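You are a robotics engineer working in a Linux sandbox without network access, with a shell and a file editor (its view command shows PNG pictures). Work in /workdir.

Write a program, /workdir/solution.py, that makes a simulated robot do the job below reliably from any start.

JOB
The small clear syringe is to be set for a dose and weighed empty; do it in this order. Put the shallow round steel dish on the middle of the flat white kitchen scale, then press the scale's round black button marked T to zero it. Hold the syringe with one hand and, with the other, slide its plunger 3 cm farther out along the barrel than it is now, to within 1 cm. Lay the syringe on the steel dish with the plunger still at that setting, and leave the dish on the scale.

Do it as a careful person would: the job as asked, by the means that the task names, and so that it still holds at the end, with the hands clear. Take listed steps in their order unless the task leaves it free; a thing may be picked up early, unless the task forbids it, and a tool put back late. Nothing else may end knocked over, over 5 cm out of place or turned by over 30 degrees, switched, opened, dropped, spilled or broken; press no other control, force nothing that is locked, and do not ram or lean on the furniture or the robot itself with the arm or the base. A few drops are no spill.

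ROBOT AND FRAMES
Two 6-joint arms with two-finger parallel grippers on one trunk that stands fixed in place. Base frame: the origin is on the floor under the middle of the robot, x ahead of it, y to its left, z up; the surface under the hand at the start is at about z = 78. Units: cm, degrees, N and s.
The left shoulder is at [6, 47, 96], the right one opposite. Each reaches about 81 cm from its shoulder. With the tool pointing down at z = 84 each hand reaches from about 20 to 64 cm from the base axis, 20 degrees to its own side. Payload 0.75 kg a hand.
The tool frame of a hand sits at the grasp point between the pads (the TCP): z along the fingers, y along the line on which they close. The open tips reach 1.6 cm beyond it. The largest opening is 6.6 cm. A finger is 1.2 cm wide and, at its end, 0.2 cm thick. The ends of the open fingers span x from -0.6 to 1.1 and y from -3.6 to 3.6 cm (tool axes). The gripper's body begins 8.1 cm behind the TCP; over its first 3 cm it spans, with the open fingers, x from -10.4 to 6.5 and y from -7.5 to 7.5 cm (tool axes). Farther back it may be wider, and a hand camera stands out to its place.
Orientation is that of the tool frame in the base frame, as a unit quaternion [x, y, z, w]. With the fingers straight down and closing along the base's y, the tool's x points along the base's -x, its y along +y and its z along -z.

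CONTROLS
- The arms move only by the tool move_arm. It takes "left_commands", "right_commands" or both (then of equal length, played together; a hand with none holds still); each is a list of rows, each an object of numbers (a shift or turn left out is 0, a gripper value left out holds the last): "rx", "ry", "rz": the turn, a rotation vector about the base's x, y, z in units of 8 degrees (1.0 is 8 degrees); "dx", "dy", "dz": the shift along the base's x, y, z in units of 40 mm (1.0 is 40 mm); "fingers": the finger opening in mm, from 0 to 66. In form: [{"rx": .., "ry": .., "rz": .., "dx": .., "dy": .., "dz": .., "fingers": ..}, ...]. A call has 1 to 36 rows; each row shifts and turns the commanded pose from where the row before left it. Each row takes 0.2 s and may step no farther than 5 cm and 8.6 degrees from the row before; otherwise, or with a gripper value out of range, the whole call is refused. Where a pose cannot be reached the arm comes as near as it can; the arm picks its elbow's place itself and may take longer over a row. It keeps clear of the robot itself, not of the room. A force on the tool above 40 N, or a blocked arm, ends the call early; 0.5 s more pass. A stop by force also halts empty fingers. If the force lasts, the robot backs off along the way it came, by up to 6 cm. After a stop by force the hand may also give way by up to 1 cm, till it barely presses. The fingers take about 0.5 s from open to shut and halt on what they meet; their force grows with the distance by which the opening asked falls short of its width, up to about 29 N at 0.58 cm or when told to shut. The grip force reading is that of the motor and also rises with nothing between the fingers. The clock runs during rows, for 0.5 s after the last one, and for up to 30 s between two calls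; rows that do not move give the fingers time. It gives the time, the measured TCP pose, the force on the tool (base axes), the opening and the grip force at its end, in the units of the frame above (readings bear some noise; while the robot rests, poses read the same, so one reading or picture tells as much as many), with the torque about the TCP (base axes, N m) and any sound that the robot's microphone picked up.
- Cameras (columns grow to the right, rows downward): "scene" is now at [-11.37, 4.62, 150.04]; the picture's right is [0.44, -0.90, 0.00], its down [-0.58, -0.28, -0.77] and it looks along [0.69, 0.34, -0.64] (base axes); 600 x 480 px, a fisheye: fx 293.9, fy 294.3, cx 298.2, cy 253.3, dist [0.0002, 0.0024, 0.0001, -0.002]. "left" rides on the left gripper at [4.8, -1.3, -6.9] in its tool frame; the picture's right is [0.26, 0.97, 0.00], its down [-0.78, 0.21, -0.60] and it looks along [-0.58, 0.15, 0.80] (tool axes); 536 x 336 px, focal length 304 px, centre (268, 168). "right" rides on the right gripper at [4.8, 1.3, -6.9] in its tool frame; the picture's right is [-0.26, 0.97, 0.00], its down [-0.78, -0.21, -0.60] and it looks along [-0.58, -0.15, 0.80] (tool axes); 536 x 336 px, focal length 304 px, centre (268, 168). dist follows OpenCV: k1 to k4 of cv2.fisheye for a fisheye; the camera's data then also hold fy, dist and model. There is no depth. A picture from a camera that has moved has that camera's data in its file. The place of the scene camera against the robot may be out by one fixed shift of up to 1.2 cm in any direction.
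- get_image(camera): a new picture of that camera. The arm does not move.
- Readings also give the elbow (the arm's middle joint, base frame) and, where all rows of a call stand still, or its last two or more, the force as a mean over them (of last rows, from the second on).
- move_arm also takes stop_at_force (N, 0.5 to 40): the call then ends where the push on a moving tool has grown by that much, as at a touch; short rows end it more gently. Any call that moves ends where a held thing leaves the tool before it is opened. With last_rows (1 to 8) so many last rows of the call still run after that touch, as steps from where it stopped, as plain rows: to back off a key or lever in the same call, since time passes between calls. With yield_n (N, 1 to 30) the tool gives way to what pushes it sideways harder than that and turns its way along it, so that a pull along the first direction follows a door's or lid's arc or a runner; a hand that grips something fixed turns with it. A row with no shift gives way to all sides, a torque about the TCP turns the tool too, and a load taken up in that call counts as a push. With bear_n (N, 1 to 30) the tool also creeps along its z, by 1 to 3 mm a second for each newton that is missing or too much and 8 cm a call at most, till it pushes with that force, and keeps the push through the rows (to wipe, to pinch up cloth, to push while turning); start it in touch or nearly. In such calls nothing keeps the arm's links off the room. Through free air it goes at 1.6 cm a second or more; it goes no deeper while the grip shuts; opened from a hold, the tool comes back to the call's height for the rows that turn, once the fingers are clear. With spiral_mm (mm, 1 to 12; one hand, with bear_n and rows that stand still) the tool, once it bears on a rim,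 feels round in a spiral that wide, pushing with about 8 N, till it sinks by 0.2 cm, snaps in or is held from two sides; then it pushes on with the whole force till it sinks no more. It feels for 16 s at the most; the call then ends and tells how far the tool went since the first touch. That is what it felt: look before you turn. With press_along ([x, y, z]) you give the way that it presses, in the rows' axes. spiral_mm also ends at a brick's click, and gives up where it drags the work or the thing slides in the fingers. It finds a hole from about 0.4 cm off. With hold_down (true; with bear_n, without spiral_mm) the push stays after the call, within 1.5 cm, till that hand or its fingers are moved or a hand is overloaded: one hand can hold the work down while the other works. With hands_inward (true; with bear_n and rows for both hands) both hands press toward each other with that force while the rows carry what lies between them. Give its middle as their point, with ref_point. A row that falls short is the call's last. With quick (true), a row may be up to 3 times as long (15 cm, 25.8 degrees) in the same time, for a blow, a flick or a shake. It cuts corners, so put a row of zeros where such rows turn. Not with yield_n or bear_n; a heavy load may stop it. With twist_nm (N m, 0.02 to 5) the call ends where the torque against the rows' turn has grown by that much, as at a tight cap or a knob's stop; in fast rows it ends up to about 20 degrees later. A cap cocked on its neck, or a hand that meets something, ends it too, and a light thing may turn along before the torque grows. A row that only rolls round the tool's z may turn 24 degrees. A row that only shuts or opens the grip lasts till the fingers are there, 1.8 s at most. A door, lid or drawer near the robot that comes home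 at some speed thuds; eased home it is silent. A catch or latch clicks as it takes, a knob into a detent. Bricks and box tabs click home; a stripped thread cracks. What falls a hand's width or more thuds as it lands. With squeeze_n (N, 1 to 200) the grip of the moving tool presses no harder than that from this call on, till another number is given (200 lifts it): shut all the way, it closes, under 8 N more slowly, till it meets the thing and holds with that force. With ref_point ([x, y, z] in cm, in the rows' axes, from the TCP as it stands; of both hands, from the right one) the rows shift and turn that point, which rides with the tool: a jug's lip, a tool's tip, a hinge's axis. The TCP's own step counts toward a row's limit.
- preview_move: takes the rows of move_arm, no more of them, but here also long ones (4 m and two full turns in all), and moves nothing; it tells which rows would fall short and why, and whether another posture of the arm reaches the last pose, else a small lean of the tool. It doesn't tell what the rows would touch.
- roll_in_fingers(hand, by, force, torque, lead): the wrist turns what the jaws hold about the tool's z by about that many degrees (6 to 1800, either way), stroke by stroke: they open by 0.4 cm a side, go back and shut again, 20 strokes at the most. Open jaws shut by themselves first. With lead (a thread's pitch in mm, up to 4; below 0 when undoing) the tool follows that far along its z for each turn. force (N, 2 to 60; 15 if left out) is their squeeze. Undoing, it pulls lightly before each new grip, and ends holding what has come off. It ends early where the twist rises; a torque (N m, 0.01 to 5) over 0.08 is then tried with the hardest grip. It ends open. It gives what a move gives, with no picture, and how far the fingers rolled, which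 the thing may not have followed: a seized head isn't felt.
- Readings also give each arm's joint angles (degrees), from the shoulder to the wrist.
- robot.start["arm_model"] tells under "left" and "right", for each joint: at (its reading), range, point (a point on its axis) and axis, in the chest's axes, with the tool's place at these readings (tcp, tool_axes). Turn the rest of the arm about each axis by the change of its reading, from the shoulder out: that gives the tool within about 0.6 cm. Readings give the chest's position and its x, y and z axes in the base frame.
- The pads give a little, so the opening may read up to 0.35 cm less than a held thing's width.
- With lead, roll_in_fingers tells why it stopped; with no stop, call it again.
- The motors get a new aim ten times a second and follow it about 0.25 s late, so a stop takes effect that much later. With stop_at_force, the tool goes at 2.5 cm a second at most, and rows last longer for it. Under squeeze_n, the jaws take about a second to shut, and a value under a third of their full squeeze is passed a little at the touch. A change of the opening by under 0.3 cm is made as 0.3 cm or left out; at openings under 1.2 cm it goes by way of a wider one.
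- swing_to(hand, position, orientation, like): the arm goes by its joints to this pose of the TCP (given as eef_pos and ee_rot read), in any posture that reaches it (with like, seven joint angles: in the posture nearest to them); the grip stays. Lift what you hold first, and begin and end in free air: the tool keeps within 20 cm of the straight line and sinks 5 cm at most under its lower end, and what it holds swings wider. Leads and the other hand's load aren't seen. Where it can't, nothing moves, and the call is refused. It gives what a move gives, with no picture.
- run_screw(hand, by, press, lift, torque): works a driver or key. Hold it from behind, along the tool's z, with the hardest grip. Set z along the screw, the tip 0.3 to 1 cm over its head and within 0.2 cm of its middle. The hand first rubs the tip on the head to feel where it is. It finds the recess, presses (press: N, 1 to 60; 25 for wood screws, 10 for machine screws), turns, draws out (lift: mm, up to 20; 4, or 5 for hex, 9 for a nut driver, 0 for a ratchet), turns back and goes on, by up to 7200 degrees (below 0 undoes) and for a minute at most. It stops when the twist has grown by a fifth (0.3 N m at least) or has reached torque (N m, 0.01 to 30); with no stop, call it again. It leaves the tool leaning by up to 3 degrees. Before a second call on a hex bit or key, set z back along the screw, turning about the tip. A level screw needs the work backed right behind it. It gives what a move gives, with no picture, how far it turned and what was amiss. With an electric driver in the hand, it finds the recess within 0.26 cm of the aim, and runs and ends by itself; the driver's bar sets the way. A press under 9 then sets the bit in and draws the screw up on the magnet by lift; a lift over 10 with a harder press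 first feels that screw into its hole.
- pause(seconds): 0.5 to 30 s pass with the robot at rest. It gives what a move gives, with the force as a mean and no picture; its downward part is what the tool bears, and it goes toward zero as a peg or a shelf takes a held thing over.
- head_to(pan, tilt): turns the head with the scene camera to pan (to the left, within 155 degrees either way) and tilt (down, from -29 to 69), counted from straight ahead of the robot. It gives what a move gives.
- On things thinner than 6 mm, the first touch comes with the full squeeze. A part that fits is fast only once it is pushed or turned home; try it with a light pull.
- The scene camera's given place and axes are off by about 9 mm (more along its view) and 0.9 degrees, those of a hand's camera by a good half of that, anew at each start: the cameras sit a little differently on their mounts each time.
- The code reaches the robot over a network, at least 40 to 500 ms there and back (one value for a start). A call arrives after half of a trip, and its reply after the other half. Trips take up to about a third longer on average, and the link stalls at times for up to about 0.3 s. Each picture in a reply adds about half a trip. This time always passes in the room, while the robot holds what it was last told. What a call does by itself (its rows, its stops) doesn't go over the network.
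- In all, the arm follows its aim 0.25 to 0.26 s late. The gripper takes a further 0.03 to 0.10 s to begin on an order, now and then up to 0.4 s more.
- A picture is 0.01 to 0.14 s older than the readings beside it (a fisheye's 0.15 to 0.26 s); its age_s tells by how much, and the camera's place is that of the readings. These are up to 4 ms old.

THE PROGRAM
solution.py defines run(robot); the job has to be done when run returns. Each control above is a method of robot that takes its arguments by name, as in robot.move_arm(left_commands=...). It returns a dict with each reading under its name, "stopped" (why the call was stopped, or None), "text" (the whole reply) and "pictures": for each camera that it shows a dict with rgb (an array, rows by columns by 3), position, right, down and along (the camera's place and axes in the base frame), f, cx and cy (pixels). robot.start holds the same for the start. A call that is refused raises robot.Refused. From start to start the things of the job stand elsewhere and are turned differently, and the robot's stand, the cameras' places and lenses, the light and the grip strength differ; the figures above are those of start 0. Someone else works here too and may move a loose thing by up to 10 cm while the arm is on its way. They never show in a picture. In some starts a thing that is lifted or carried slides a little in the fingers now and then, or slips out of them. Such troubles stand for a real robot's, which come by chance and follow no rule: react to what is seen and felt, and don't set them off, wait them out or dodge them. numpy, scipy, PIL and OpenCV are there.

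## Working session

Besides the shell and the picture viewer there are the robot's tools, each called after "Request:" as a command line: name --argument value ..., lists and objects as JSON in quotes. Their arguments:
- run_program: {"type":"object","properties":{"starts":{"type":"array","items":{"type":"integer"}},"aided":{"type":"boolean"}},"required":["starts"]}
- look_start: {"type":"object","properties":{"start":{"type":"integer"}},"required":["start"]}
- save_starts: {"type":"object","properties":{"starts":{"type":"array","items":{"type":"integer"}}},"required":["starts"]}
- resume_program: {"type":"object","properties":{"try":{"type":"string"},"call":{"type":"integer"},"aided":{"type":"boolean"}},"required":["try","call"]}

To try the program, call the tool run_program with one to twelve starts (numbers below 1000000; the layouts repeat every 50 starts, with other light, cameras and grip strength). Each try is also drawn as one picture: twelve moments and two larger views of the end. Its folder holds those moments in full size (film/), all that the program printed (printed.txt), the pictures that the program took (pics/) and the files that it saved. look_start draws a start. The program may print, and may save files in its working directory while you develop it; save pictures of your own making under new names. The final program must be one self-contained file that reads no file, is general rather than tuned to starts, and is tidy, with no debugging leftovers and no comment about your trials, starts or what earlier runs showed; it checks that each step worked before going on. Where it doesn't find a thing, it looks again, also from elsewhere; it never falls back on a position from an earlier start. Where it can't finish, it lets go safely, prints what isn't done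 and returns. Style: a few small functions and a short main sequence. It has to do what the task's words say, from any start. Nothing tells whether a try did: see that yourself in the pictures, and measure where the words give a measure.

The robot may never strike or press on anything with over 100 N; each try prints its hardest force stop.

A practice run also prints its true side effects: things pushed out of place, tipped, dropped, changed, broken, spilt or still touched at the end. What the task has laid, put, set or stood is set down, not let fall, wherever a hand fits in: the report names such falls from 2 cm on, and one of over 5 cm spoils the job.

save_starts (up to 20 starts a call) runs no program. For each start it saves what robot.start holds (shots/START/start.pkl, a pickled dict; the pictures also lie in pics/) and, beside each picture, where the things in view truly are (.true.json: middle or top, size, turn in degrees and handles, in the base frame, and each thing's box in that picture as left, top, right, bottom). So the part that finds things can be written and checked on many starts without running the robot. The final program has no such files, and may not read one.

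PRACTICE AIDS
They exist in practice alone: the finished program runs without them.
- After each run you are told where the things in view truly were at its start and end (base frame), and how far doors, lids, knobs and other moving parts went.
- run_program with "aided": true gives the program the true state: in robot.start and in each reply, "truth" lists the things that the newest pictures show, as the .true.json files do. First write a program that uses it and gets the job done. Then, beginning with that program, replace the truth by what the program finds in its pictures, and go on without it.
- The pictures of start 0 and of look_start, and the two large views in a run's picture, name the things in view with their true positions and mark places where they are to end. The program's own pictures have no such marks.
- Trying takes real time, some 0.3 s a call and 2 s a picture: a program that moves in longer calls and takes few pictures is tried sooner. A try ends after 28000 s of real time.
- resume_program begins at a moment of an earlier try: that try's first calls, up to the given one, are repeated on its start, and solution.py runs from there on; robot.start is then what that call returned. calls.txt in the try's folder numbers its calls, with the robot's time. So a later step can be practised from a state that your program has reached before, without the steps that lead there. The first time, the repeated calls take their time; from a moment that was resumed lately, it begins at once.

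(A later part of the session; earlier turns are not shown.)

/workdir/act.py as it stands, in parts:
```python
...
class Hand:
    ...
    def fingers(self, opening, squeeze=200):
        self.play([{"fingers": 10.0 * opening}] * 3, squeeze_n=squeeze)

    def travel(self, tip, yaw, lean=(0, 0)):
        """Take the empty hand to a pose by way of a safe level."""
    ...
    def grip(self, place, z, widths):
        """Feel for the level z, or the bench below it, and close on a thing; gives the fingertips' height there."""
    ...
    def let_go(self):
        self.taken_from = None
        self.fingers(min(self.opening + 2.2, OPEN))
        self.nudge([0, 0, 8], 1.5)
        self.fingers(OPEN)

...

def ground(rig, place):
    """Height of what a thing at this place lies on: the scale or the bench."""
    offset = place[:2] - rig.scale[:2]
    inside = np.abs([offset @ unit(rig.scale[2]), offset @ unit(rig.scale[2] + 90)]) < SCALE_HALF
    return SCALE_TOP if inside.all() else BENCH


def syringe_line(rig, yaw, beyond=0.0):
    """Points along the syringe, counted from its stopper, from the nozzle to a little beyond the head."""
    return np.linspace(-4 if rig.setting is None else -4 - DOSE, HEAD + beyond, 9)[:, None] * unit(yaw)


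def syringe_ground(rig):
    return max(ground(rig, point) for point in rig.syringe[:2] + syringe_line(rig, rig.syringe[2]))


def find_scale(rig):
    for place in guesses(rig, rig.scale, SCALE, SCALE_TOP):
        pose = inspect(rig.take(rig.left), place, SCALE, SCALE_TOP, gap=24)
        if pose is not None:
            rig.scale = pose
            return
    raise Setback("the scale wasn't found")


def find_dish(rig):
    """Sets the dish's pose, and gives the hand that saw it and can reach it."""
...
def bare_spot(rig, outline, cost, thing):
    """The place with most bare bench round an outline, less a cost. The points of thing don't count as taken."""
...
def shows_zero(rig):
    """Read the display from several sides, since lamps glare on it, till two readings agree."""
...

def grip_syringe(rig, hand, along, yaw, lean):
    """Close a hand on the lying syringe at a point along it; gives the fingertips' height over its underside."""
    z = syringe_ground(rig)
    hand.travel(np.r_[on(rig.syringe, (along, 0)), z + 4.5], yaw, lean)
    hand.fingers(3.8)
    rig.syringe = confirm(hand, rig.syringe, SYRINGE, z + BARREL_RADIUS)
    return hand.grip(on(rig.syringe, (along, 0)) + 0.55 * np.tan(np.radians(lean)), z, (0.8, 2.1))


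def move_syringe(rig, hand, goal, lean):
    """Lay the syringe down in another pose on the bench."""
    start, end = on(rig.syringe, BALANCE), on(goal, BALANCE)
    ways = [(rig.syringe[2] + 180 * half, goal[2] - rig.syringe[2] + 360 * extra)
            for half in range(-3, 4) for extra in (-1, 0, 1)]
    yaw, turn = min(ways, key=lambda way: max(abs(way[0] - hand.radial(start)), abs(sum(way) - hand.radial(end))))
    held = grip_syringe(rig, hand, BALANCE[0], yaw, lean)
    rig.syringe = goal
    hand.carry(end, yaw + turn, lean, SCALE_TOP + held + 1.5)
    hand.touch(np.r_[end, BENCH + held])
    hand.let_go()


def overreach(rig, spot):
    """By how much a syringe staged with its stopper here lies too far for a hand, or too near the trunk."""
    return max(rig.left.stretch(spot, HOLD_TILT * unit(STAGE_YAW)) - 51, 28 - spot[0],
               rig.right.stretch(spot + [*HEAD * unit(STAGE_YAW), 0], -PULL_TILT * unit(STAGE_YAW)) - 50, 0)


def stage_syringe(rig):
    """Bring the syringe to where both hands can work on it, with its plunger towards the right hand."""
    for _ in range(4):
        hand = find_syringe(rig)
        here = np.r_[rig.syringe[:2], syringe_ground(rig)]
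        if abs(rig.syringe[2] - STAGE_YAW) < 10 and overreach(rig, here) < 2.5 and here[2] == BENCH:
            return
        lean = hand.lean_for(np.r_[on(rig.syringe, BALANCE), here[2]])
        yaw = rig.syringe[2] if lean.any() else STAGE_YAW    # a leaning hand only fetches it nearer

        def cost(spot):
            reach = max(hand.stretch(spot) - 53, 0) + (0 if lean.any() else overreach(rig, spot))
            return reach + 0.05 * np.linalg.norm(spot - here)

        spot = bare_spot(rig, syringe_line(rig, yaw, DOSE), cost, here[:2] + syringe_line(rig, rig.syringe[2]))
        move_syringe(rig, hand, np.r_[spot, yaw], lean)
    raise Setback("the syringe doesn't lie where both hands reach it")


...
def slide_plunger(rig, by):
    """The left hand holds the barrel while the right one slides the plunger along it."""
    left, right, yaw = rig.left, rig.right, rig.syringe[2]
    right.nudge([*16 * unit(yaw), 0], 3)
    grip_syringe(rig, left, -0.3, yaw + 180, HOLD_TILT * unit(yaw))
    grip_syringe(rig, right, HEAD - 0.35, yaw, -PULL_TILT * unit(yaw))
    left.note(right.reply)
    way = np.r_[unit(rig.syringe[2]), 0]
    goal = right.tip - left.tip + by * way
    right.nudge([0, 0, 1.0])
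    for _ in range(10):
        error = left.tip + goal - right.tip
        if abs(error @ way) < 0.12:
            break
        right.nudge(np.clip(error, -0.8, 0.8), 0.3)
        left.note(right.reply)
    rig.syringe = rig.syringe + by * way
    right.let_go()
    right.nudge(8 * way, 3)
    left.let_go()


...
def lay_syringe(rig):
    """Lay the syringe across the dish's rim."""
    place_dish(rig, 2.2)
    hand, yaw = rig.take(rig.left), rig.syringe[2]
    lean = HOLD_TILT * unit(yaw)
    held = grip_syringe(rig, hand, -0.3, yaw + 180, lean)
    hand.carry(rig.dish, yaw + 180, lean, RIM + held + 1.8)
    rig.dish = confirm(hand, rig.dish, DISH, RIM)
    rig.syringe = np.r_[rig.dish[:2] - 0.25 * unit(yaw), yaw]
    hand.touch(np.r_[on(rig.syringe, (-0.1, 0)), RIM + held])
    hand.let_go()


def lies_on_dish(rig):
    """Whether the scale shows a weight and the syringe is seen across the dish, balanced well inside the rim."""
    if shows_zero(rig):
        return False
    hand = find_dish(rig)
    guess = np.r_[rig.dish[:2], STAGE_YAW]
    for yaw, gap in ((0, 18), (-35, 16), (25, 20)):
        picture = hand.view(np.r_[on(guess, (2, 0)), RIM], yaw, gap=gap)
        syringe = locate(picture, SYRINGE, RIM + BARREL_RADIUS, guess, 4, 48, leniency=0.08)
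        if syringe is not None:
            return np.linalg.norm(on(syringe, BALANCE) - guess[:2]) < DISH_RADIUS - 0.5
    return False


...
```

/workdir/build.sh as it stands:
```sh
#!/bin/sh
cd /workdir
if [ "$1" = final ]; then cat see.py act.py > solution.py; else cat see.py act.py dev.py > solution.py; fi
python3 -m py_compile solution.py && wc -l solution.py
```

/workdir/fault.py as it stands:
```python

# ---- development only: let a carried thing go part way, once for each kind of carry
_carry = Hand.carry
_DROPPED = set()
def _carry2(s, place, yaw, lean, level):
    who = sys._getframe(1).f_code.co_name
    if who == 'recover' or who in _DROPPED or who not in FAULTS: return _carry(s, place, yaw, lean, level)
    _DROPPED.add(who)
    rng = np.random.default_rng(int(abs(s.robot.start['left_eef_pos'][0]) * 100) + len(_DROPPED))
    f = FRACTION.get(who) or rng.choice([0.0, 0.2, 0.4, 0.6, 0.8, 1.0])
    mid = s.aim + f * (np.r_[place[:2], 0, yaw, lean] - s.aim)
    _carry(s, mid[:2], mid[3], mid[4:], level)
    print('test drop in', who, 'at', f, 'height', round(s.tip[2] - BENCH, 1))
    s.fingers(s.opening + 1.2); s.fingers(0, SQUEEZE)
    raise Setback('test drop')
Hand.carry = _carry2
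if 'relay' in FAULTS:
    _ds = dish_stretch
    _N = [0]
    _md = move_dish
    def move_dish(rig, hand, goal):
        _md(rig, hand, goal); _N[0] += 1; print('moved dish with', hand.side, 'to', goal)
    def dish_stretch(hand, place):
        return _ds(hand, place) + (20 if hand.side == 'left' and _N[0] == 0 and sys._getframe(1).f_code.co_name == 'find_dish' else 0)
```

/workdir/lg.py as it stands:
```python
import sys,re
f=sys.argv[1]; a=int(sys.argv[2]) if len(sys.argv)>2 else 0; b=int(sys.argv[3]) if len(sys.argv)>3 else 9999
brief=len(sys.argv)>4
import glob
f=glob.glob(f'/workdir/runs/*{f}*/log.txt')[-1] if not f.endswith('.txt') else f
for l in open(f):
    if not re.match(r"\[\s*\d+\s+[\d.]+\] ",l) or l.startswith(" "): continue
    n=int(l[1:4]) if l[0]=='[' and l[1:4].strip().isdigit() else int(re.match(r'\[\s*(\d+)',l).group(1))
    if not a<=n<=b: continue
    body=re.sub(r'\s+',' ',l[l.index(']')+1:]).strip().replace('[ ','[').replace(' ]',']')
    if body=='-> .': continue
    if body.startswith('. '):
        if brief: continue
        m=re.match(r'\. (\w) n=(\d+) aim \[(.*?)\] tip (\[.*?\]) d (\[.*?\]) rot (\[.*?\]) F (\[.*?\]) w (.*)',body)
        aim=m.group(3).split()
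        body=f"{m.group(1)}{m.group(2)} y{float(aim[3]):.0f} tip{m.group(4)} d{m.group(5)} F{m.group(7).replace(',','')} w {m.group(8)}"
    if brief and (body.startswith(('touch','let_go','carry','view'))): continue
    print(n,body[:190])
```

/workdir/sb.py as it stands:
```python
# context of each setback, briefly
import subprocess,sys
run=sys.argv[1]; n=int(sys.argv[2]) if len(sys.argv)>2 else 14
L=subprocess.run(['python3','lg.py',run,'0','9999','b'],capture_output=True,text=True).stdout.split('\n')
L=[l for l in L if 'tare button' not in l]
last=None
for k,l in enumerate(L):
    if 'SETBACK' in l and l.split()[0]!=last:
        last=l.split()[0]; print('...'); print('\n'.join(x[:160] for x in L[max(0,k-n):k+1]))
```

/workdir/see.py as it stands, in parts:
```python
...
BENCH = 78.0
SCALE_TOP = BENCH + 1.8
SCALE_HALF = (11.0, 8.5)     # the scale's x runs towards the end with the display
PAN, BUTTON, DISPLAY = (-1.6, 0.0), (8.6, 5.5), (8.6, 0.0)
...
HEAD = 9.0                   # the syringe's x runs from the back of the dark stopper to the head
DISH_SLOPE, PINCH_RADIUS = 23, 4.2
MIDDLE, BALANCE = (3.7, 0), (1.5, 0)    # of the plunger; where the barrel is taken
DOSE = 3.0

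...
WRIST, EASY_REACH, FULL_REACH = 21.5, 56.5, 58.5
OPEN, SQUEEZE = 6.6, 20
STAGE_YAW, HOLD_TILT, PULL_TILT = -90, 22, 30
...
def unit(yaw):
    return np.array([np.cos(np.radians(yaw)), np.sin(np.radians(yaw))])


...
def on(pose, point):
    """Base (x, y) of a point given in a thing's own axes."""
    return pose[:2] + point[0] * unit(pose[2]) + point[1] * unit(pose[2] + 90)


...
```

Request:
run_program --starts '[21,27,29,30,31,32]' --aided true

```text
start 21: the program ran to its end; ended at 541 s after 373 calls; force stops 0; side effects: none; picture: runs/013_start21/film.png
truly, at the start (base frame, cm): screw dish middle [34.1, -6.4, 79.2], turned -98.0 degrees; kitchen scale pan top [45.0, 10.2, 79.8], turned 180.0 degrees; kitchen scale tare button middle [39.5, 20.6, 79.9], slid to -0.0 (shut 0.0, open 0.2); syringe middle [49.5, -14.8, 78.8], turned 56.0 degrees; syringe plunger middle [51.4, -12.0, 78.9], slid to 1.0 (shut 0.0, open 5.4); kitchen scale middle [45.0, 12.0, 78.9], turned 180.0 degrees; espresso cup middle [63.0, 5.0, 80.8], turned -160.0 degrees; torch switch middle [66.3, -11.5, 81.6], slid to -0.0 (shut 0.0, open 0.6); casing screw middle [60.7, 28.7, 78.2], turned -20.0 degrees; pocket torch middle [67.2, -11.1, 79.7], turned 20.0 degrees; casing screw middle [63.6, 26.9, 78.2], turned -125.0 degrees; blue screwdriver middle [68.7, -25.6, 78.7], turned -172.0 degrees; espresso cup middle [71.0, 10.0, 80.8], turned -90.0 degrees; striped mug middle [58.6, -40.9, 82.5], turned -149.0 degrees; casing screw middle [67.1, 29.2, 78.2], turned -80.0 degrees; pliers middle [60.2, 39.2, 78.8], turned 158.0 degrees
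truly, at the end (base frame, cm): screw dish middle [44.6, 10.2, 81.0], turned -80.0 degrees; kitchen scale pan top [45.0, 10.2, 79.8], turned 180.0 degrees; kitchen scale tare button middle [39.5, 20.6, 79.9], slid to -0.0 (shut 0.0, open 0.2); syringe middle [44.6, 11.5, 82.9], turned -89.0 degrees; syringe plunger middle [44.7, 5.2, 82.6], slid to 3.95 (shut 0.0, open 5.4); cup size dial middle [56.8, -52.5, 105.6], turned to 0.0 degrees (shut 0.0, open 120.0); drip grid middle [46.0, -59.9, 81.3], turned 180.0 degrees; kitchen scale middle [45.0, 12.0, 78.9], turned 180.0 degrees; striped mug middle [58.6, -40.9, 82.5], turned -149.0 degrees; pliers middle [60.2, 39.2, 78.8], turned 158.0 degrees; drip tray middle [55.2, -61.3, 80.5], slid to 11.5 (shut 0.0, open 23.0); casing screw middle [63.6, 26.9, 78.2], turned -125.0 degrees; flat brush middle [65.8, -32.7, 78.4], turned -170.0 degrees; flat screwdriver middle [63.0, 49.5, 79.5], turned -163.0 degrees; blue screwdriver middle [68.7, -25.6, 78.7], turned -172.0 degrees; grounds box middle [59.0, -62.4, 83.3], turned 180.0 degrees
truly, parts that move: kitchen scale tare button slides from 0 (shut) to 2 (open) mm: -0 at the start, -0 to 2 on the way, -0 at the end; syringe plunger slides from 0 (shut) to 54 (open) mm: 10 at the start, 10 to 39.5 on the way, 39.5 at the end; torch switch slides from 0 (shut) to 6 (open) mm: -0 at the start, -0 to -0 on the way, -0 at the end; cup size dial turns from 0 (shut) to 120 (open) degrees: 0 at the start, 0 to 0 on the way, 0 at the end; power key slides from 0 (shut) to 2 (open) mm: -0 at the start, -0 to -0 on the way, -0 at the end; coffee key slides from 0 (shut) to 2 (open) mm: -0 at the start, -0 to -0 on the way, -0 at the end; rinse key slides from 0 (shut) to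 2 (open) mm: -0 at the start, -0 to -0 on the way, -0 at the end; drip tray slides from 0 (shut) to 230 (open) mm: 115 at the start, 115 to 115 on the way, 115 at the end
test drop in lay_syringe at 0.6 height 7.2
Setback: test drop
Done.
calls 373 pics 54 time 541.1

start 27: the program ran to its end; ended at 508 s after 378 calls; force stops 0; side effects: none; picture: runs/013_start27/film.png
truly, at the start (base frame, cm): screw dish middle [33.2, -3.4, 79.2], turned -14.0 degrees; kitchen scale pan top [45.0, 15.2, 79.8], turned 180.0 degrees; kitchen scale tare button middle [39.5, 25.6, 79.9], slid to -0.0 (shut 0.0, open 0.2); syringe middle [39.7, -16.1, 78.8], turned 9.0 degrees; syringe plunger middle [43.1, -15.6, 78.9], slid to 1.0 (shut 0.0, open 5.4); kitchen scale middle [45.0, 17.0, 78.9], turned 180.0 degrees; espresso cup middle [63.0, 10.0, 80.8], turned -160.0 degrees; casing screw middle [60.7, 33.7, 78.2], turned -20.0 degrees; casing screw middle [63.6, 31.9, 78.2], turned -125.0 degrees; torch switch middle [66.3, -6.4, 81.6], slid to -0.0 (shut 0.0, open 0.6); espresso cup middle [71.0, 15.0, 80.8], turned -90.0 degrees; pocket torch middle [67.2, -6.1, 79.7], turned 20.0 degrees
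truly, at the end (base frame, cm): screw dish middle [44.5, 16.3, 81.0], turned 2.0 degrees; kitchen scale pan top [45.0, 15.2, 79.8], turned 180.0 degrees; kitchen scale tare button middle [39.5, 25.6, 79.9], slid to -0.0 (shut 0.0, open 0.2); syringe middle [44.6, 18.1, 82.9], turned -97.0 degrees; syringe plunger middle [43.8, 11.8, 82.7], slid to 4.01 (shut 0.0, open 5.4); cup size dial middle [56.8, -47.4, 105.6], turned to 0.0 degrees (shut 0.0, open 120.0); kitchen scale middle [45.0, 17.0, 78.9], turned 180.0 degrees; drip grid middle [46.0, -54.9, 81.3], turned -180.0 degrees; coffee spout middle [54.2, -55.6, 92.6], slid to 0.0 (shut 0.0, open 1.2); striped mug middle [58.6, -35.9, 82.5], turned -149.0 degrees; casing screw middle [60.7, 33.7, 78.2], turned -20.0 degrees; drip tray middle [55.3, -56.2, 80.5], slid to 11.5 (shut 0.0, open 23.0); pliers middle [60.2, 44.2, 78.8], turned 158.0 degrees; casing screw middle [63.6, 31.9, 78.2], turned -125.0 degrees; grounds box middle [59.0, -57.4, 83.3], turned -180.0 degrees; casing screw middle [67.1, 34.3, 78.2], turned -80.0 degrees
truly, parts that move: kitchen scale tare button slides from 0 (shut) to 2 (open) mm: -0 at the start, -0 to 2 on the way, -0 at the end; syringe plunger slides from 0 (shut) to 54 (open) mm: 10 at the start, 10 to 40.2 on the way, 40.1 at the end; torch switch slides from 0 (shut) to 6 (open) mm: -0 at the start, -0 to -0 on the way, -0 at the end; cup size dial turns from 0 (shut) to 120 (open) degrees: 0 at the start, 0 to 0 on the way, 0 at the end; drip tray slides from 0 (shut) to 230 (open) mm: 115 at the start, 115 to 115 on the way, 115 at the end; aroma dial turns from 0 (shut) to 120 (open) degrees: 0 at the start, 0 to 0 on the way, 0 at the end; coffee spout slides from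 0 (shut) to 12 (open) mm: 0 at the start, 0 to 0 on the way, 0 at the end
Setback: the left hand didn't close on the thing
test drop in lay_syringe at 0.6 height 7.3
Setback: test drop
Done.
calls 378 pics 58 time 507.9

start 29: the program ran to its end; ended at 535 s after 357 calls; force stops 0; side effects: none; picture: runs/013_start29/film.png
truly, at the start (base frame, cm): screw dish middle [32.5, -10.9, 79.2], turned 65.0 degrees; kitchen scale pan top [45.0, 10.2, 79.8], turned 180.0 degrees; kitchen scale tare button middle [39.5, 20.6, 79.9], slid to -0.0 (shut 0.0, open 0.2); syringe middle [48.4, -11.7, 78.8], turned -98.0 degrees; syringe plunger middle [47.9, -15.1, 78.9], slid to 1.0 (shut 0.0, open 5.4); kitchen scale middle [45.0, 12.0, 78.9], turned 180.0 degrees; espresso cup middle [63.0, 5.0, 80.8], turned -160.0 degrees; casing screw middle [60.7, 28.7, 78.2], turned -20.0 degrees; casing screw middle [63.6, 26.9, 78.2], turned -125.0 degrees; espresso cup middle [71.0, 10.0, 80.8], turned -90.0 degrees
truly, at the end (base frame, cm): screw dish middle [45.0, 11.3, 81.0], turned 88.0 degrees; kitchen scale pan top [45.0, 10.2, 79.8], turned 180.0 degrees; kitchen scale tare button middle [39.5, 20.6, 79.9], slid to -0.0 (shut 0.0, open 0.2); syringe middle [44.7, 12.9, 82.9], turned -87.0 degrees; syringe plunger middle [45.1, 6.4, 82.6], slid to 4.0 (shut 0.0, open 5.4); cup size dial middle [56.8, -52.5, 105.6], turned to 0.0 degrees (shut 0.0, open 120.0); kitchen scale middle [45.0, 12.0, 78.9], turned 180.0 degrees; drip grid middle [46.0, -59.9, 81.3], turned 180.0 degrees; striped mug middle [58.6, -40.9, 82.5], turned -149.0 degrees; pliers middle [60.2, 39.2, 78.8], turned 158.0 degrees; drip tray middle [55.2, -61.3,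 80.5], slid to 11.5 (shut 0.0, open 23.0); casing screw middle [63.6, 26.9, 78.2], turned -125.0 degrees; flat brush middle [65.8, -32.7, 78.4], turned -170.0 degrees; blue screwdriver middle [68.7, -25.6, 78.7], turned -172.0 degrees; flat screwdriver middle [63.0, 49.5, 79.5], turned -163.0 degrees; grounds box middle [59.0, -62.4, 83.3], turned 180.0 degrees
truly, parts that move: kitchen scale tare button slides from 0 (shut) to 2 (open) mm: -0 at the start, -0 to 2 on the way, -0 at the end; syringe plunger slides from 0 (shut) to 54 (open) mm: 10 at the start, 10 to 40 on the way, 40 at the end; torch switch slides from 0 (shut) to 6 (open) mm: -0 at the start, -0 to -0 on the way, -0 at the end; cup size dial turns from 0 (shut) to 120 (open) degrees: 0 at the start, 0 to 0 on the way, 0 at the end; drip tray slides from 0 (shut) to 230 (open) mm: 115 at the start, 115 to 115 on the way, 115 at the end; aroma dial turns from 0 (shut) to 120 (open) degrees: 0 at the start, 0 to 0 on the way, 0 at the end
test drop in lay_syringe at 0.6 height 7.2
Setback: test drop
Done.
calls 357 pics 57 time 535.2

start 30: the program ran to its end; ended at 373 s after 286 calls; force stops 0; side effects: none; picture: runs/013_start30/film.png
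truly, at the start (base frame, cm): screw dish middle [24.0, -10.4, 79.2], turned 92.0 degrees; kitchen scale pan top [40.0, 10.2, 79.8], turned 180.0 degrees; kitchen scale tare button middle [34.5, 20.6, 79.9], slid to -0.0 (shut 0.0, open 0.2); syringe middle [38.4, -18.3, 78.8], turned -159.0 degrees; syringe plunger middle [35.2, -19.6, 78.9], slid to 1.0 (shut 0.0, open 5.4); cup size dial middle [51.8, -52.5, 105.6], turned to 0.0 degrees (shut 0.0, open 120.0); striped mug middle [53.6, -40.9, 82.5], turned -149.0 degrees; blue screwdriver middle [63.7, -25.6, 78.7], turned -172.0 degrees; kitchen scale middle [40.0, 12.0, 78.9], turned 180.0 degrees; flat brush middle [60.8, -32.7, 78.4], turned -170.0 degrees; pocket torch middle [62.2, -11.1, 79.7], turned 20.0 degrees; drip grid middle [41.0, -59.9, 81.3], turned 180.0 degrees; grey screwdriver middle [74.9, -23.0, 79.1], turned -178.0 degrees; drip tray middle [50.2, -61.2, 80.5], slid to 11.5 (shut 0.0, open 23.0); grounds box middle [54.0, -62.4, 83.3], turned 180.0 degrees; espresso cup middle [58.0, 5.0, 80.8], turned -160.0 degrees
truly, at the end (base frame, cm): screw dish middle [39.0, 9.4, 81.0], turned 116.0 degrees; kitchen scale pan top [40.0, 10.2, 79.8], turned 180.0 degrees; kitchen scale tare button middle [34.5, 20.6, 79.9], slid to -0.0 (shut 0.0, open 0.2); syringe middle [39.1, 11.2, 82.9], turned -101.0 degrees; syringe plunger middle [37.9, 4.8, 82.6], slid to 4.1 (shut 0.0, open 5.4); striped mug middle [53.6, -40.9, 82.5], turned -149.0 degrees; coffee spout middle [49.2, -60.6, 92.6], slid to 0.0 (shut 0.0, open 1.2); drip grid middle [41.0, -59.9, 81.3], turned 180.0 degrees; kitchen scale middle [40.0, 12.0, 78.9], turned 180.0 degrees; pliers middle [55.2, 39.2, 78.8], turned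 158.0 degrees; hex key middle [50.5, 56.5, 78.2], turned -65.0 degrees; casing screw middle [58.6, 26.9, 78.2], turned -125.0 degrees; drip tray middle [50.2, -61.2, 80.5], slid to 11.5 (shut 0.0, open 23.0); flat brush middle [60.8, -32.7, 78.4], turned -170.0 degrees; flat screwdriver middle [58.0, 49.5, 79.5], turned -163.0 degrees; blue screwdriver middle [63.7, -25.6, 78.7], turned -172.0 degrees
truly, parts that move: kitchen scale tare button slides from 0 (shut) to 2 (open) mm: -0 at the start, -0 to 2 on the way, -0 at the end; syringe plunger slides from 0 (shut) to 54 (open) mm: 10 at the start, 10 to 41 on the way, 41 at the end; cup size dial turns from 0 (shut) to 120 (open) degrees: 0 at the start, 0 to 0 on the way, 0 at the end; drip tray slides from 0 (shut) to 230 (open) mm: 115 at the start, 115 to 115 on the way, 115 at the end; torch switch slides from 0 (shut) to 6 (open) mm: -0 at the start, -0 to -0 on the way, -0 at the end; coffee spout slides from 0 (shut) to 12 (open) mm: 0 at the start, 0 to 0 on the way, 0 at the end
test drop in lay_syringe at 0.6 height 7.4
Setback: test drop
Done.
calls 286 pics 47 time 373.1

start 31: the program ran to its end; ended at 552 s after 378 calls; force stops 0; side effects: none; picture: runs/013_start31/film.png
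truly, at the start (base frame, cm): screw dish middle [29.3, -13.0, 79.2], turned -112.0 degrees; kitchen scale pan top [45.0, 10.2, 79.8], turned 180.0 degrees; kitchen scale tare button middle [39.5, 20.6, 79.9], slid to -0.0 (shut 0.0, open 0.2); syringe middle [43.0, -16.4, 78.8], turned -66.0 degrees; syringe plunger middle [44.4, -19.6, 78.9], slid to 1.0 (shut 0.0, open 5.4); striped mug middle [58.6, -40.9, 82.5], turned -149.0 degrees; flat brush middle [65.9, -32.6, 78.4], turned -170.0 degrees; blue screwdriver middle [68.8, -25.6, 78.7], turned -172.0 degrees; drip grid middle [46.0, -59.9, 81.3], turned -180.0 degrees; kitchen scale middle [45.0, 12.0, 78.9], turned 180.0 degrees; drip tray middle [55.3, -61.2, 80.5], slid to 11.5 (shut 0.0, open 23.0); grounds box middle [59.0, -62.4, 83.3], turned -180.0 degrees; pocket torch middle [67.2, -11.1, 79.7], turned 20.0 degrees; grey screwdriver middle [79.9, -23.0, 79.1], turned -178.0 degrees; old outlet valve middle [79.6, -38.4, 79.8], turned 180.0 degrees; coffee machine middle [74.4, -59.8, 94.2], turned 180.0 degrees
truly, at the end (base frame, cm): screw dish middle [44.8, 10.1, 81.0], turned -82.0 degrees; kitchen scale pan top [45.0, 10.2, 79.8], turned -180.0 degrees; kitchen scale tare button middle [39.5, 20.6, 79.9], slid to -0.0 (shut 0.0, open 0.2); syringe middle [44.8, 11.9, 82.9], turned -89.0 degrees; syringe plunger middle [44.9, 5.5, 82.7], slid to 3.98 (shut 0.0, open 5.4); cup size dial middle [56.8, -52.4, 105.6], turned to 0.0 degrees (shut 0.0, open 120.0); kitchen scale middle [45.0, 12.0, 78.9], turned -180.0 degrees; drip grid middle [46.0, -59.9, 81.3], turned -180.0 degrees; striped mug middle [58.6, -40.9, 82.5], turned -149.0 degrees; coffee spout middle [54.2, -60.6, 92.6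], slid to 0.0 (shut 0.0, open 1.2); pliers middle [60.2, 39.2, 78.8], turned 158.0 degrees; casing screw middle [63.6, 26.9, 78.2], turned -125.0 degrees; drip tray middle [55.3, -61.2, 80.5], slid to 11.5 (shut 0.0, open 23.0); flat screwdriver middle [63.0, 49.5, 79.5], turned -163.0 degrees; flat brush middle [65.9, -32.6, 78.4], turned -170.0 degrees; blue screwdriver middle [68.8, -25.6, 78.7], turned -172.0 degrees
truly, parts that move: kitchen scale tare button slides from 0 (shut) to 2 (open) mm: -0 at the start, -0 to 2 on the way, -0 at the end; syringe plunger slides from 0 (shut) to 54 (open) mm: 10 at the start, 10 to 39.8 on the way, 39.8 at the end; drip tray slides from 0 (shut) to 230 (open) mm: 115 at the start, 115 to 115 on the way, 115 at the end; torch switch slides from 0 (shut) to 6 (open) mm: -0 at the start, -0 to -0 on the way, -0 at the end; cup size dial turns from 0 (shut) to 120 (open) degrees: 0 at the start, 0 to 0 on the way, 0 at the end; aroma dial turns from 0 (shut) to 120 (open) degrees: 0 at the start, 0 to 0 on the way, 0 at the end; coffee spout slides from 0 (shut) to 12 (open) mm: 0 at the start, 0 to 0 on the way, 0 at the end
test drop in lay_syringe at 0.6 height 6.9
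Setback: test drop
Done.
calls 378 pics 58 time 551.6

start 32: the program ran to its end; ended at 599 s after 442 calls; force stops 0; side effects: none; picture: runs/013_start32/film.png
truly, at the start (base frame, cm): screw dish middle [40.5, -1.1, 79.2], turned 10.0 degrees; kitchen scale pan top [50.0, 15.2, 79.8], turned 180.0 degrees; kitchen scale tare button middle [44.5, 25.6, 79.9], slid to -0.0 (shut 0.0, open 0.2); syringe middle [55.1, -4.4, 78.8], turned -125.0 degrees; syringe plunger middle [53.1, -7.2, 78.9], slid to 1.0 (shut 0.0, open 5.4); kitchen scale middle [50.0, 17.0, 78.9], turned 180.0 degrees; espresso cup middle [68.0, 10.0, 80.8], turned -160.0 degrees; torch switch middle [71.3, -6.5, 81.6], slid to -0.0 (shut 0.0, open 0.6); striped mug middle [63.6, -35.9, 82.5], turned -149.0 degrees; pocket torch middle [72.2, -6.2, 79.7], turned 20.0 degrees; blue screwdriver middle [73.7, -20.6, 78.7], turned -172.0 degrees
truly, at the end (base frame, cm): screw dish middle [50.8, 14.4, 81.0], turned 11.0 degrees; kitchen scale pan top [51.1, 13.5, 79.8], turned 162.0 degrees; kitchen scale tare button middle [49.1, 25.1, 79.9], slid to -0.0 (shut 0.0, open 0.2); syringe plunger middle [40.8, 1.6, 78.9], slid to 3.92 (shut 0.0, open 5.4); cup size dial middle [61.8, -47.5, 105.6], turned to 0.0 degrees (shut 0.0, open 120.0); drip grid middle [51.0, -54.9, 81.3], turned 180.0 degrees; kitchen scale middle [51.7, 15.2, 78.9], turned 162.0 degrees; striped mug middle [63.6, -35.9, 82.5], turned -149.0 degrees; drip tray middle [60.2, -56.3, 80.5], slid to 11.5 (shut 0.0, open 23.0); aroma dial middle [61.7, -63.5, 105.3], turned to 0.0 degrees (shut 0.0, open 120.0); pliers middle [65.2, 44.2, 78.8], turned 158.0 degrees
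truly, parts that move: kitchen scale tare button slides from 0 (shut) to 2 (open) mm: -0 at the start, -0 to 2 on the way, -0 at the end; syringe plunger slides from 0 (shut) to 54 (open) mm: 10 at the start, 10 to 39.2 on the way, 39.2 at the end; torch switch slides from 0 (shut) to 6 (open) mm: -0 at the start, -0 to -0 on the way, -0 at the end; cup size dial turns from 0 (shut) to 120 (open) degrees: 0 at the start, 0 to 0 on the way, 0 at the end; drip tray slides from 0 (shut) to 230 (open) mm: 115 at the start, 115 to 115 on the way, 115 at the end; aroma dial turns from 0 (shut) to 120 (open) degrees: 0 at the start, 0 to 0 on the way, 0 at the end
test drop in lay_syringe at 0.6 height 7.4
Setback: test drop
Setback: the left hand met nothing at the height it expected
Setback: the left hand met nothing at the height it expected
Setback: the left hand met nothing at the height it expected
Setback: the left hand met nothing at the height it expected
Setback: the display can't be read
Setback: the display can't be read
Setback: the display can't be read
Not done: plunger set and syringe on the dish
calls 442 pics 83 time 599.0
```

```bash
cd /workdir && python3 lg.py 013_start32 0 9999 b | grep -v "tare button" | grep -E "SETB|truth kitchen|^[0-9]+ (move_|slide|lay|grip |tare|stage|lies)|truth syringe \[" | cut -c1-140 | head -100
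```

```text
16 tare .
22 truth kitchen scale [50.0, 17.0, 78.9] 180.0
28 move_dish . left [49.82 15.74]
32 truth syringe [55.1, -4.4, 78.8] -125.0
32 grip left [38.12 2.36] 78.00 (0.12, 0.80)
64 truth kitchen scale [50.0, 17.0, 78.9] 180.0
70 truth syringe [55.1, -4.4, 78.8] -125.0
88 truth kitchen scale [50.0, 17.0, 78.9] 180.0
94 stage_syringe .
100 truth syringe [55.1, -4.4, 78.8] -125.0
104 move_syringe . right [43. -9. -124.27] [17.98 15.9]
108 truth syringe [55.1, -4.4, 78.8] -125.0
108 grip right [55.02 -3.64] 78.00 (0.80, 2.10)
142 truth syringe [42.3, -11.4, 78.8] -126.0
146 move_syringe . right [36. -3. -90.] [0. 0.]
150 truth syringe [42.3, -11.4, 78.8] -126.0
150 grip right [41.94 -10.88] 78.00 (0.80, 2.10)
184 truth syringe [36.2, -5.1, 78.8] -91.0
188 truth syringe [36.2, -5.1, 78.8] -91.0
188 slide_plunger . 3.00
193 truth syringe [36.2, -5.1, 78.8] -91.0
193 grip left [36.12 -3.51] 78.00 (0.80, 2.10)
212 truth syringe [35.6, -5.1, 78.9] -91.0
212 grip right [35.44 -11.87] 78.00 (0.80, 2.10)
245 truth syringe [35.8, -5.0, 78.8] -92.0
245 lay_syringe .
248 truth kitchen scale [50.0, 17.0, 78.9] 180.0
254 truth syringe [35.8, -5.0, 78.8] -92.0
254 grip left [35.63 -6.26] 78.00 (0.80, 2.10)
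271 SETBACK test drop
274 lies_on_dish .
278 stage_syringe .
283 truth syringe [40.5, 7.9, 78.8] -86.0
287 truth syringe [40.5, 7.9, 78.8] -86.0
287 lay_syringe .
290 truth kitchen scale [50.0, 17.0, 78.9] 180.0
296 truth syringe [40.5, 7.9, 78.8] -86.0
296 grip left [40.17 6.57] 78.00 (0.80, 2.10)
306 SETBACK the left hand met nothing at the height it expected
306 SETBACK the left hand met nothing at the height it expected
306 SETBACK the left hand met nothing at the height it expected
306 SETBACK the left hand met nothing at the height it expected
309 lies_on_dish .
314 stage_syringe .
316 truth syringe [40.5, 7.9, 78.8] -86.0
321 truth syringe [40.5, 7.9, 78.8] -86.0
321 lay_syringe .
324 truth kitchen scale [50.3, 16.8, 78.9] 177.0
330 truth syringe [40.5, 7.9, 78.8] -86.0
330 grip left [40.16 6.63] 78.00 (0.80, 2.10)
340 SETBACK the left hand met nothing at the height it expected
340 SETBACK the left hand met nothing at the height it expected
340 SETBACK the left hand met nothing at the height it expected
340 SETBACK the left hand met nothing at the height it expected
343 lies_on_dish .
347 stage_syringe .
349 truth syringe [40.3, 7.9, 78.8] -85.0
354 truth syringe [40.3, 7.9, 78.8] -85.0
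354 lay_syringe .
357 truth kitchen scale [50.5, 16.6, 78.9] 174.0
363 truth syringe [40.3, 7.9, 78.8] -85.0
363 grip left [40.01 6.59] 78.00 (0.80, 2.10)
373 SETBACK the left hand met nothing at the height it expected
373 SETBACK the left hand met nothing at the height it expected
373 SETBACK the left hand met nothing at the height it expected
373 SETBACK the left hand met nothing at the height it expected
376 lies_on_dish .
387 stage_syringe .
389 truth syringe [40.2, 7.9, 78.8] -84.0
394 truth syringe [40.2, 7.9, 78.8] -84.0
394 lay_syringe .
397 truth kitchen scale [51.1, 16.0, 78.9] 169.0
403 truth syringe [40.2, 7.9, 78.8] -84.0
403 grip left [39.91 6.38] 78.00 (0.80, 2.10)
413 SETBACK the left hand met nothing at the height it expected
413 SETBACK the left hand met nothing at the height it expected
413 SETBACK the left hand met nothing at the height it expected
413 SETBACK the left hand met nothing at the height it expected
416 lies_on_dish .
425 SETBACK the display can't be read
425 SETBACK the display can't be read
425 lies_on_dish .
433 SETBACK the display can't be read
433 SETBACK the display can't be read
433 lies_on_dish .
441 SETBACK the display can't be read
441 SETBACK the display can't be read
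```

View /workdir/runs/013_start32/film.png

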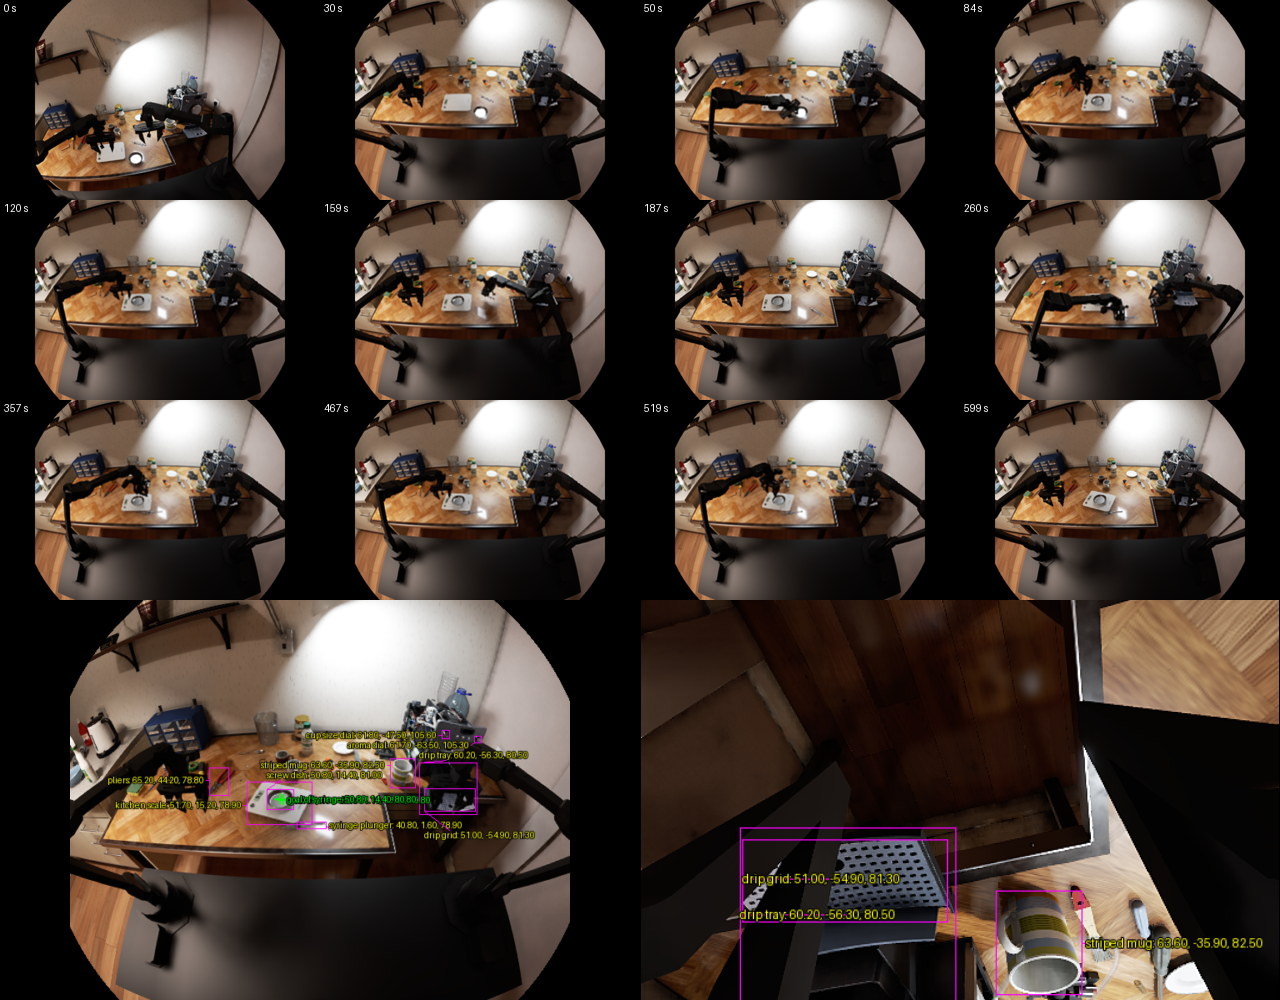

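```bash
cd /workdir && python3 - <<'E'
s=open('act.py').read()
def rep(a,b,n=1):
    global s
    assert s.count(a)==n,(a,s.count(a))
    s=s.replace(a,b)
rep('''        self.fingers(min(self.opening + 2.2, OPEN))
''','''        if self.opening < 3:
            self.fingers(self.opening + 2.2)
''')
rep('''def ground(rig, place):
    """Height of what a thing at this place lies on: the scale or the bench."""
    offset = place[:2] - rig.scale[:2]
    inside = np.abs([offset @ unit(rig.scale[2]), offset @ unit(rig.scale[2] + 90)]) < SCALE_HALF
    return SCALE_TOP if inside.all() else BENCH
''','''def scale_gap(rig, places):
    """How far the nearest of these places lies outside the scale's outline; below 0 on the scale."""
    offsets = (np.atleast_2d(places)[:, :2] - rig.scale[:2]) @ unit(rig.scale[2] + np.array([0, 90]))
    return (np.abs(offsets) - SCALE_HALF).max(1).min()


def ground(rig, places):
    """Height of what a thing at these places lies on: the scale or the bench."""
    return SCALE_TOP if scale_gap(rig, places) < 0 else BENCH
''')
rep('''def syringe_line(rig, yaw, beyond=0.0):
    """Points along the syringe, counted from its stopper, from the nozzle to a little beyond the head."""
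    return np.linspace(-4 if rig.setting is None else -4 - DOSE, HEAD + beyond, 9)[:, None] * unit(yaw)


def syringe_ground(rig):
    return max(ground(rig, point) for point in rig.syringe[:2] + syringe_line(rig, rig.syringe[2]))
''','''def syringe_line(rig, pose, end=HEAD):
    """Places along a syringe in this pose, from its nozzle to its head."""
    return pose[:2] + np.linspace(-4 if rig.setting is None else -4 - DOSE, end, 9)[:, None] * unit(pose[2])
''')
rep('''def grip_syringe(rig, hand, along, yaw, lean):
    """Close a hand on the lying syringe at a point along it; gives the fingertips' height over its underside."""
    z = syringe_ground(rig)
    hand.travel(np.r_[on(rig.syringe, (along, 0)), z + 4.5], yaw, lean)
''','''def grip_syringe(rig, hand, point, yaw, lean):
    """Close a hand on the lying syringe at one of its points; gives the fingertips' height over its underside."""
    z = ground(rig, syringe_line(rig, rig.syringe))
    hand.travel(np.r_[on(rig.syringe, point), z + 4.5], yaw, lean)
''')
rep('''hand.grip(on(rig.syringe, (along, 0)) + 0.55''','''hand.grip(on(rig.syringe, point) + 0.55''')
rep('''    """Lay the syringe down in another pose on the bench."""
    start, end = on(rig.syringe, BALANCE), on(goal, BALANCE)
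''','''    """Take the syringe where the fingers clear the scale's edge, and lay it down in another pose on the bench."""
    point = max((BALANCE, (5, 0), (7.7, 0), (1.5, 1.1), (1.5, -1.1)),
                key=lambda point: min(abs(scale_gap(rig, on(rig.syringe, point))), FINGER_ROOM))
    start, end = on(rig.syringe, point), on(goal, (point[0], 0))
''')
rep('grip_syringe(rig, hand, BALANCE[0], yaw, lean)','grip_syringe(rig, hand, point, yaw, lean)')
rep('''        here = np.r_[rig.syringe[:2], syringe_ground(rig)]
        if abs(rig.syringe[2] - STAGE_YAW) < 10 and overreach(rig, here) < 2.5 and here[2] == BENCH:
            return
''','''        line = syringe_line(rig, rig.syringe)
        here = np.r_[rig.syringe[:2], ground(rig, line)]
        if abs(rig.syringe[2] - STAGE_YAW) < 10 and overreach(rig, here) < 2.5 and scale_gap(rig, line) > FINGER_ROOM:
            return
''')
rep('''bare_spot(rig, syringe_line(rig, yaw, DOSE), cost, here[:2] + syringe_line(rig, rig.syringe[2]))''',
    '''bare_spot(rig, syringe_line(rig, np.r_[0, 0, yaw], HEAD + DOSE), cost, line)''')
rep('grip_syringe(rig, left, -0.3, yaw','grip_syringe(rig, left, BARREL_GRIP, yaw')
rep('grip_syringe(rig, right, HEAD - 0.35, yaw','grip_syringe(rig, right, HEAD_GRIP, yaw')
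rep('grip_syringe(rig, hand, -0.3, yaw','grip_syringe(rig, hand, BARREL_GRIP, yaw')
rep('''    if shows_zero(rig):
        return False
    hand = find_dish(rig)
''','''    find_scale(rig)
    if shows_zero(rig):
        return False
    hand = find_dish(rig)
    if np.linalg.norm(rig.dish[:2] - on(rig.scale, PAN)) > 3.5:
        return False
''')
rep('''"""Whether the scale shows a weight and the syringe is seen across the dish, balanced well inside the rim."""''',
    '''"""Whether the scale shows a weight, the dish is on it and the syringe lies well balanced across the rim."""''')
open('act.py','w').write(s)
s=open('see.py').read()
rep('''MIDDLE, BALANCE = (3.7, 0), (1.5, 0)    # of the plunger; where the barrel is taken
''','''MIDDLE, BALANCE = (3.7, 0), (1.5, 0)    # of the plunger; of the whole syringe
BARREL_GRIP, HEAD_GRIP = (-0.3, 0), (HEAD - 0.35, 0)
''')
rep('OPEN, SQUEEZE = 6.6, 20','OPEN, SQUEEZE, FINGER_ROOM = 6.6, 20, 2.7')
open('see.py','w').write(s)
E
./build.sh; (echo "FAULTS=('lay_syringe',); FRACTION={'lay_syringe':0.6}"; cat fault.py) >> solution.py
python3 lg.py 013_start30 200 9999 b | grep -v "tare button" | grep -E "SETB|^[0-9]+ (move_|slide|lay|grip |tare|stage|lies)|truth syringe \[" | cut -c1-140 | head -30; python3 sb.py 013_start27 12 | head -16
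```

```text
984 solution.py
207 truth syringe [25.8, -8.7, 78.8] -93.0
207 grip left [25.41 -10.18] 78.00 (0.80, 2.10)
223 SETBACK test drop
226 lies_on_dish .
230 stage_syringe .
235 truth syringe [28.1, 3.7, 78.8] -99.0
239 truth syringe [28.1, 3.7, 78.8] -99.0
239 lay_syringe .
248 truth syringe [28.1, 3.7, 78.8] -99.0
248 grip left [27.96 2.13] 78.00 (0.80, 2.10)
262 truth syringe [38.3, 10.9, 86.5] -100.0
277 lies_on_dish .
...
28 locate dish_signs z=80.35 r=1 [([33.79, -3.1, 0.0], 0.81, 1.0, -0.5)] 0.2s
28 -> left
28 truth screw dish [33.2, -3.4, 79.2] -14.0
28 move_dish . left [45.03 15.63]
31 confirm left [33.79 -3.1 0.] dish_signs 80.35
32 locate dish_signs z=80.35 r=2 [([33.23, -2.93, 0.0], 0.86, 0.43, -0.5), ([36.07, -0.46, 0.0], 0.38, 0.62, -0.5)] 0.3s
32 -> [33.23 -2.93 0.]
32 truth screw dish [33.2, -3.4, 79.2] -14.0
32 truth syringe [39.7, -16.1, 78.8] 9.0
32 truth syringe plunger [43.1, -15.6, 78.9] None
32 grip left [31.22 0.76] 78.00 (0.12, 0.80)
45 -> 78.21
46 SETBACK the left hand didn't close on the thing
...
231 -> False
```

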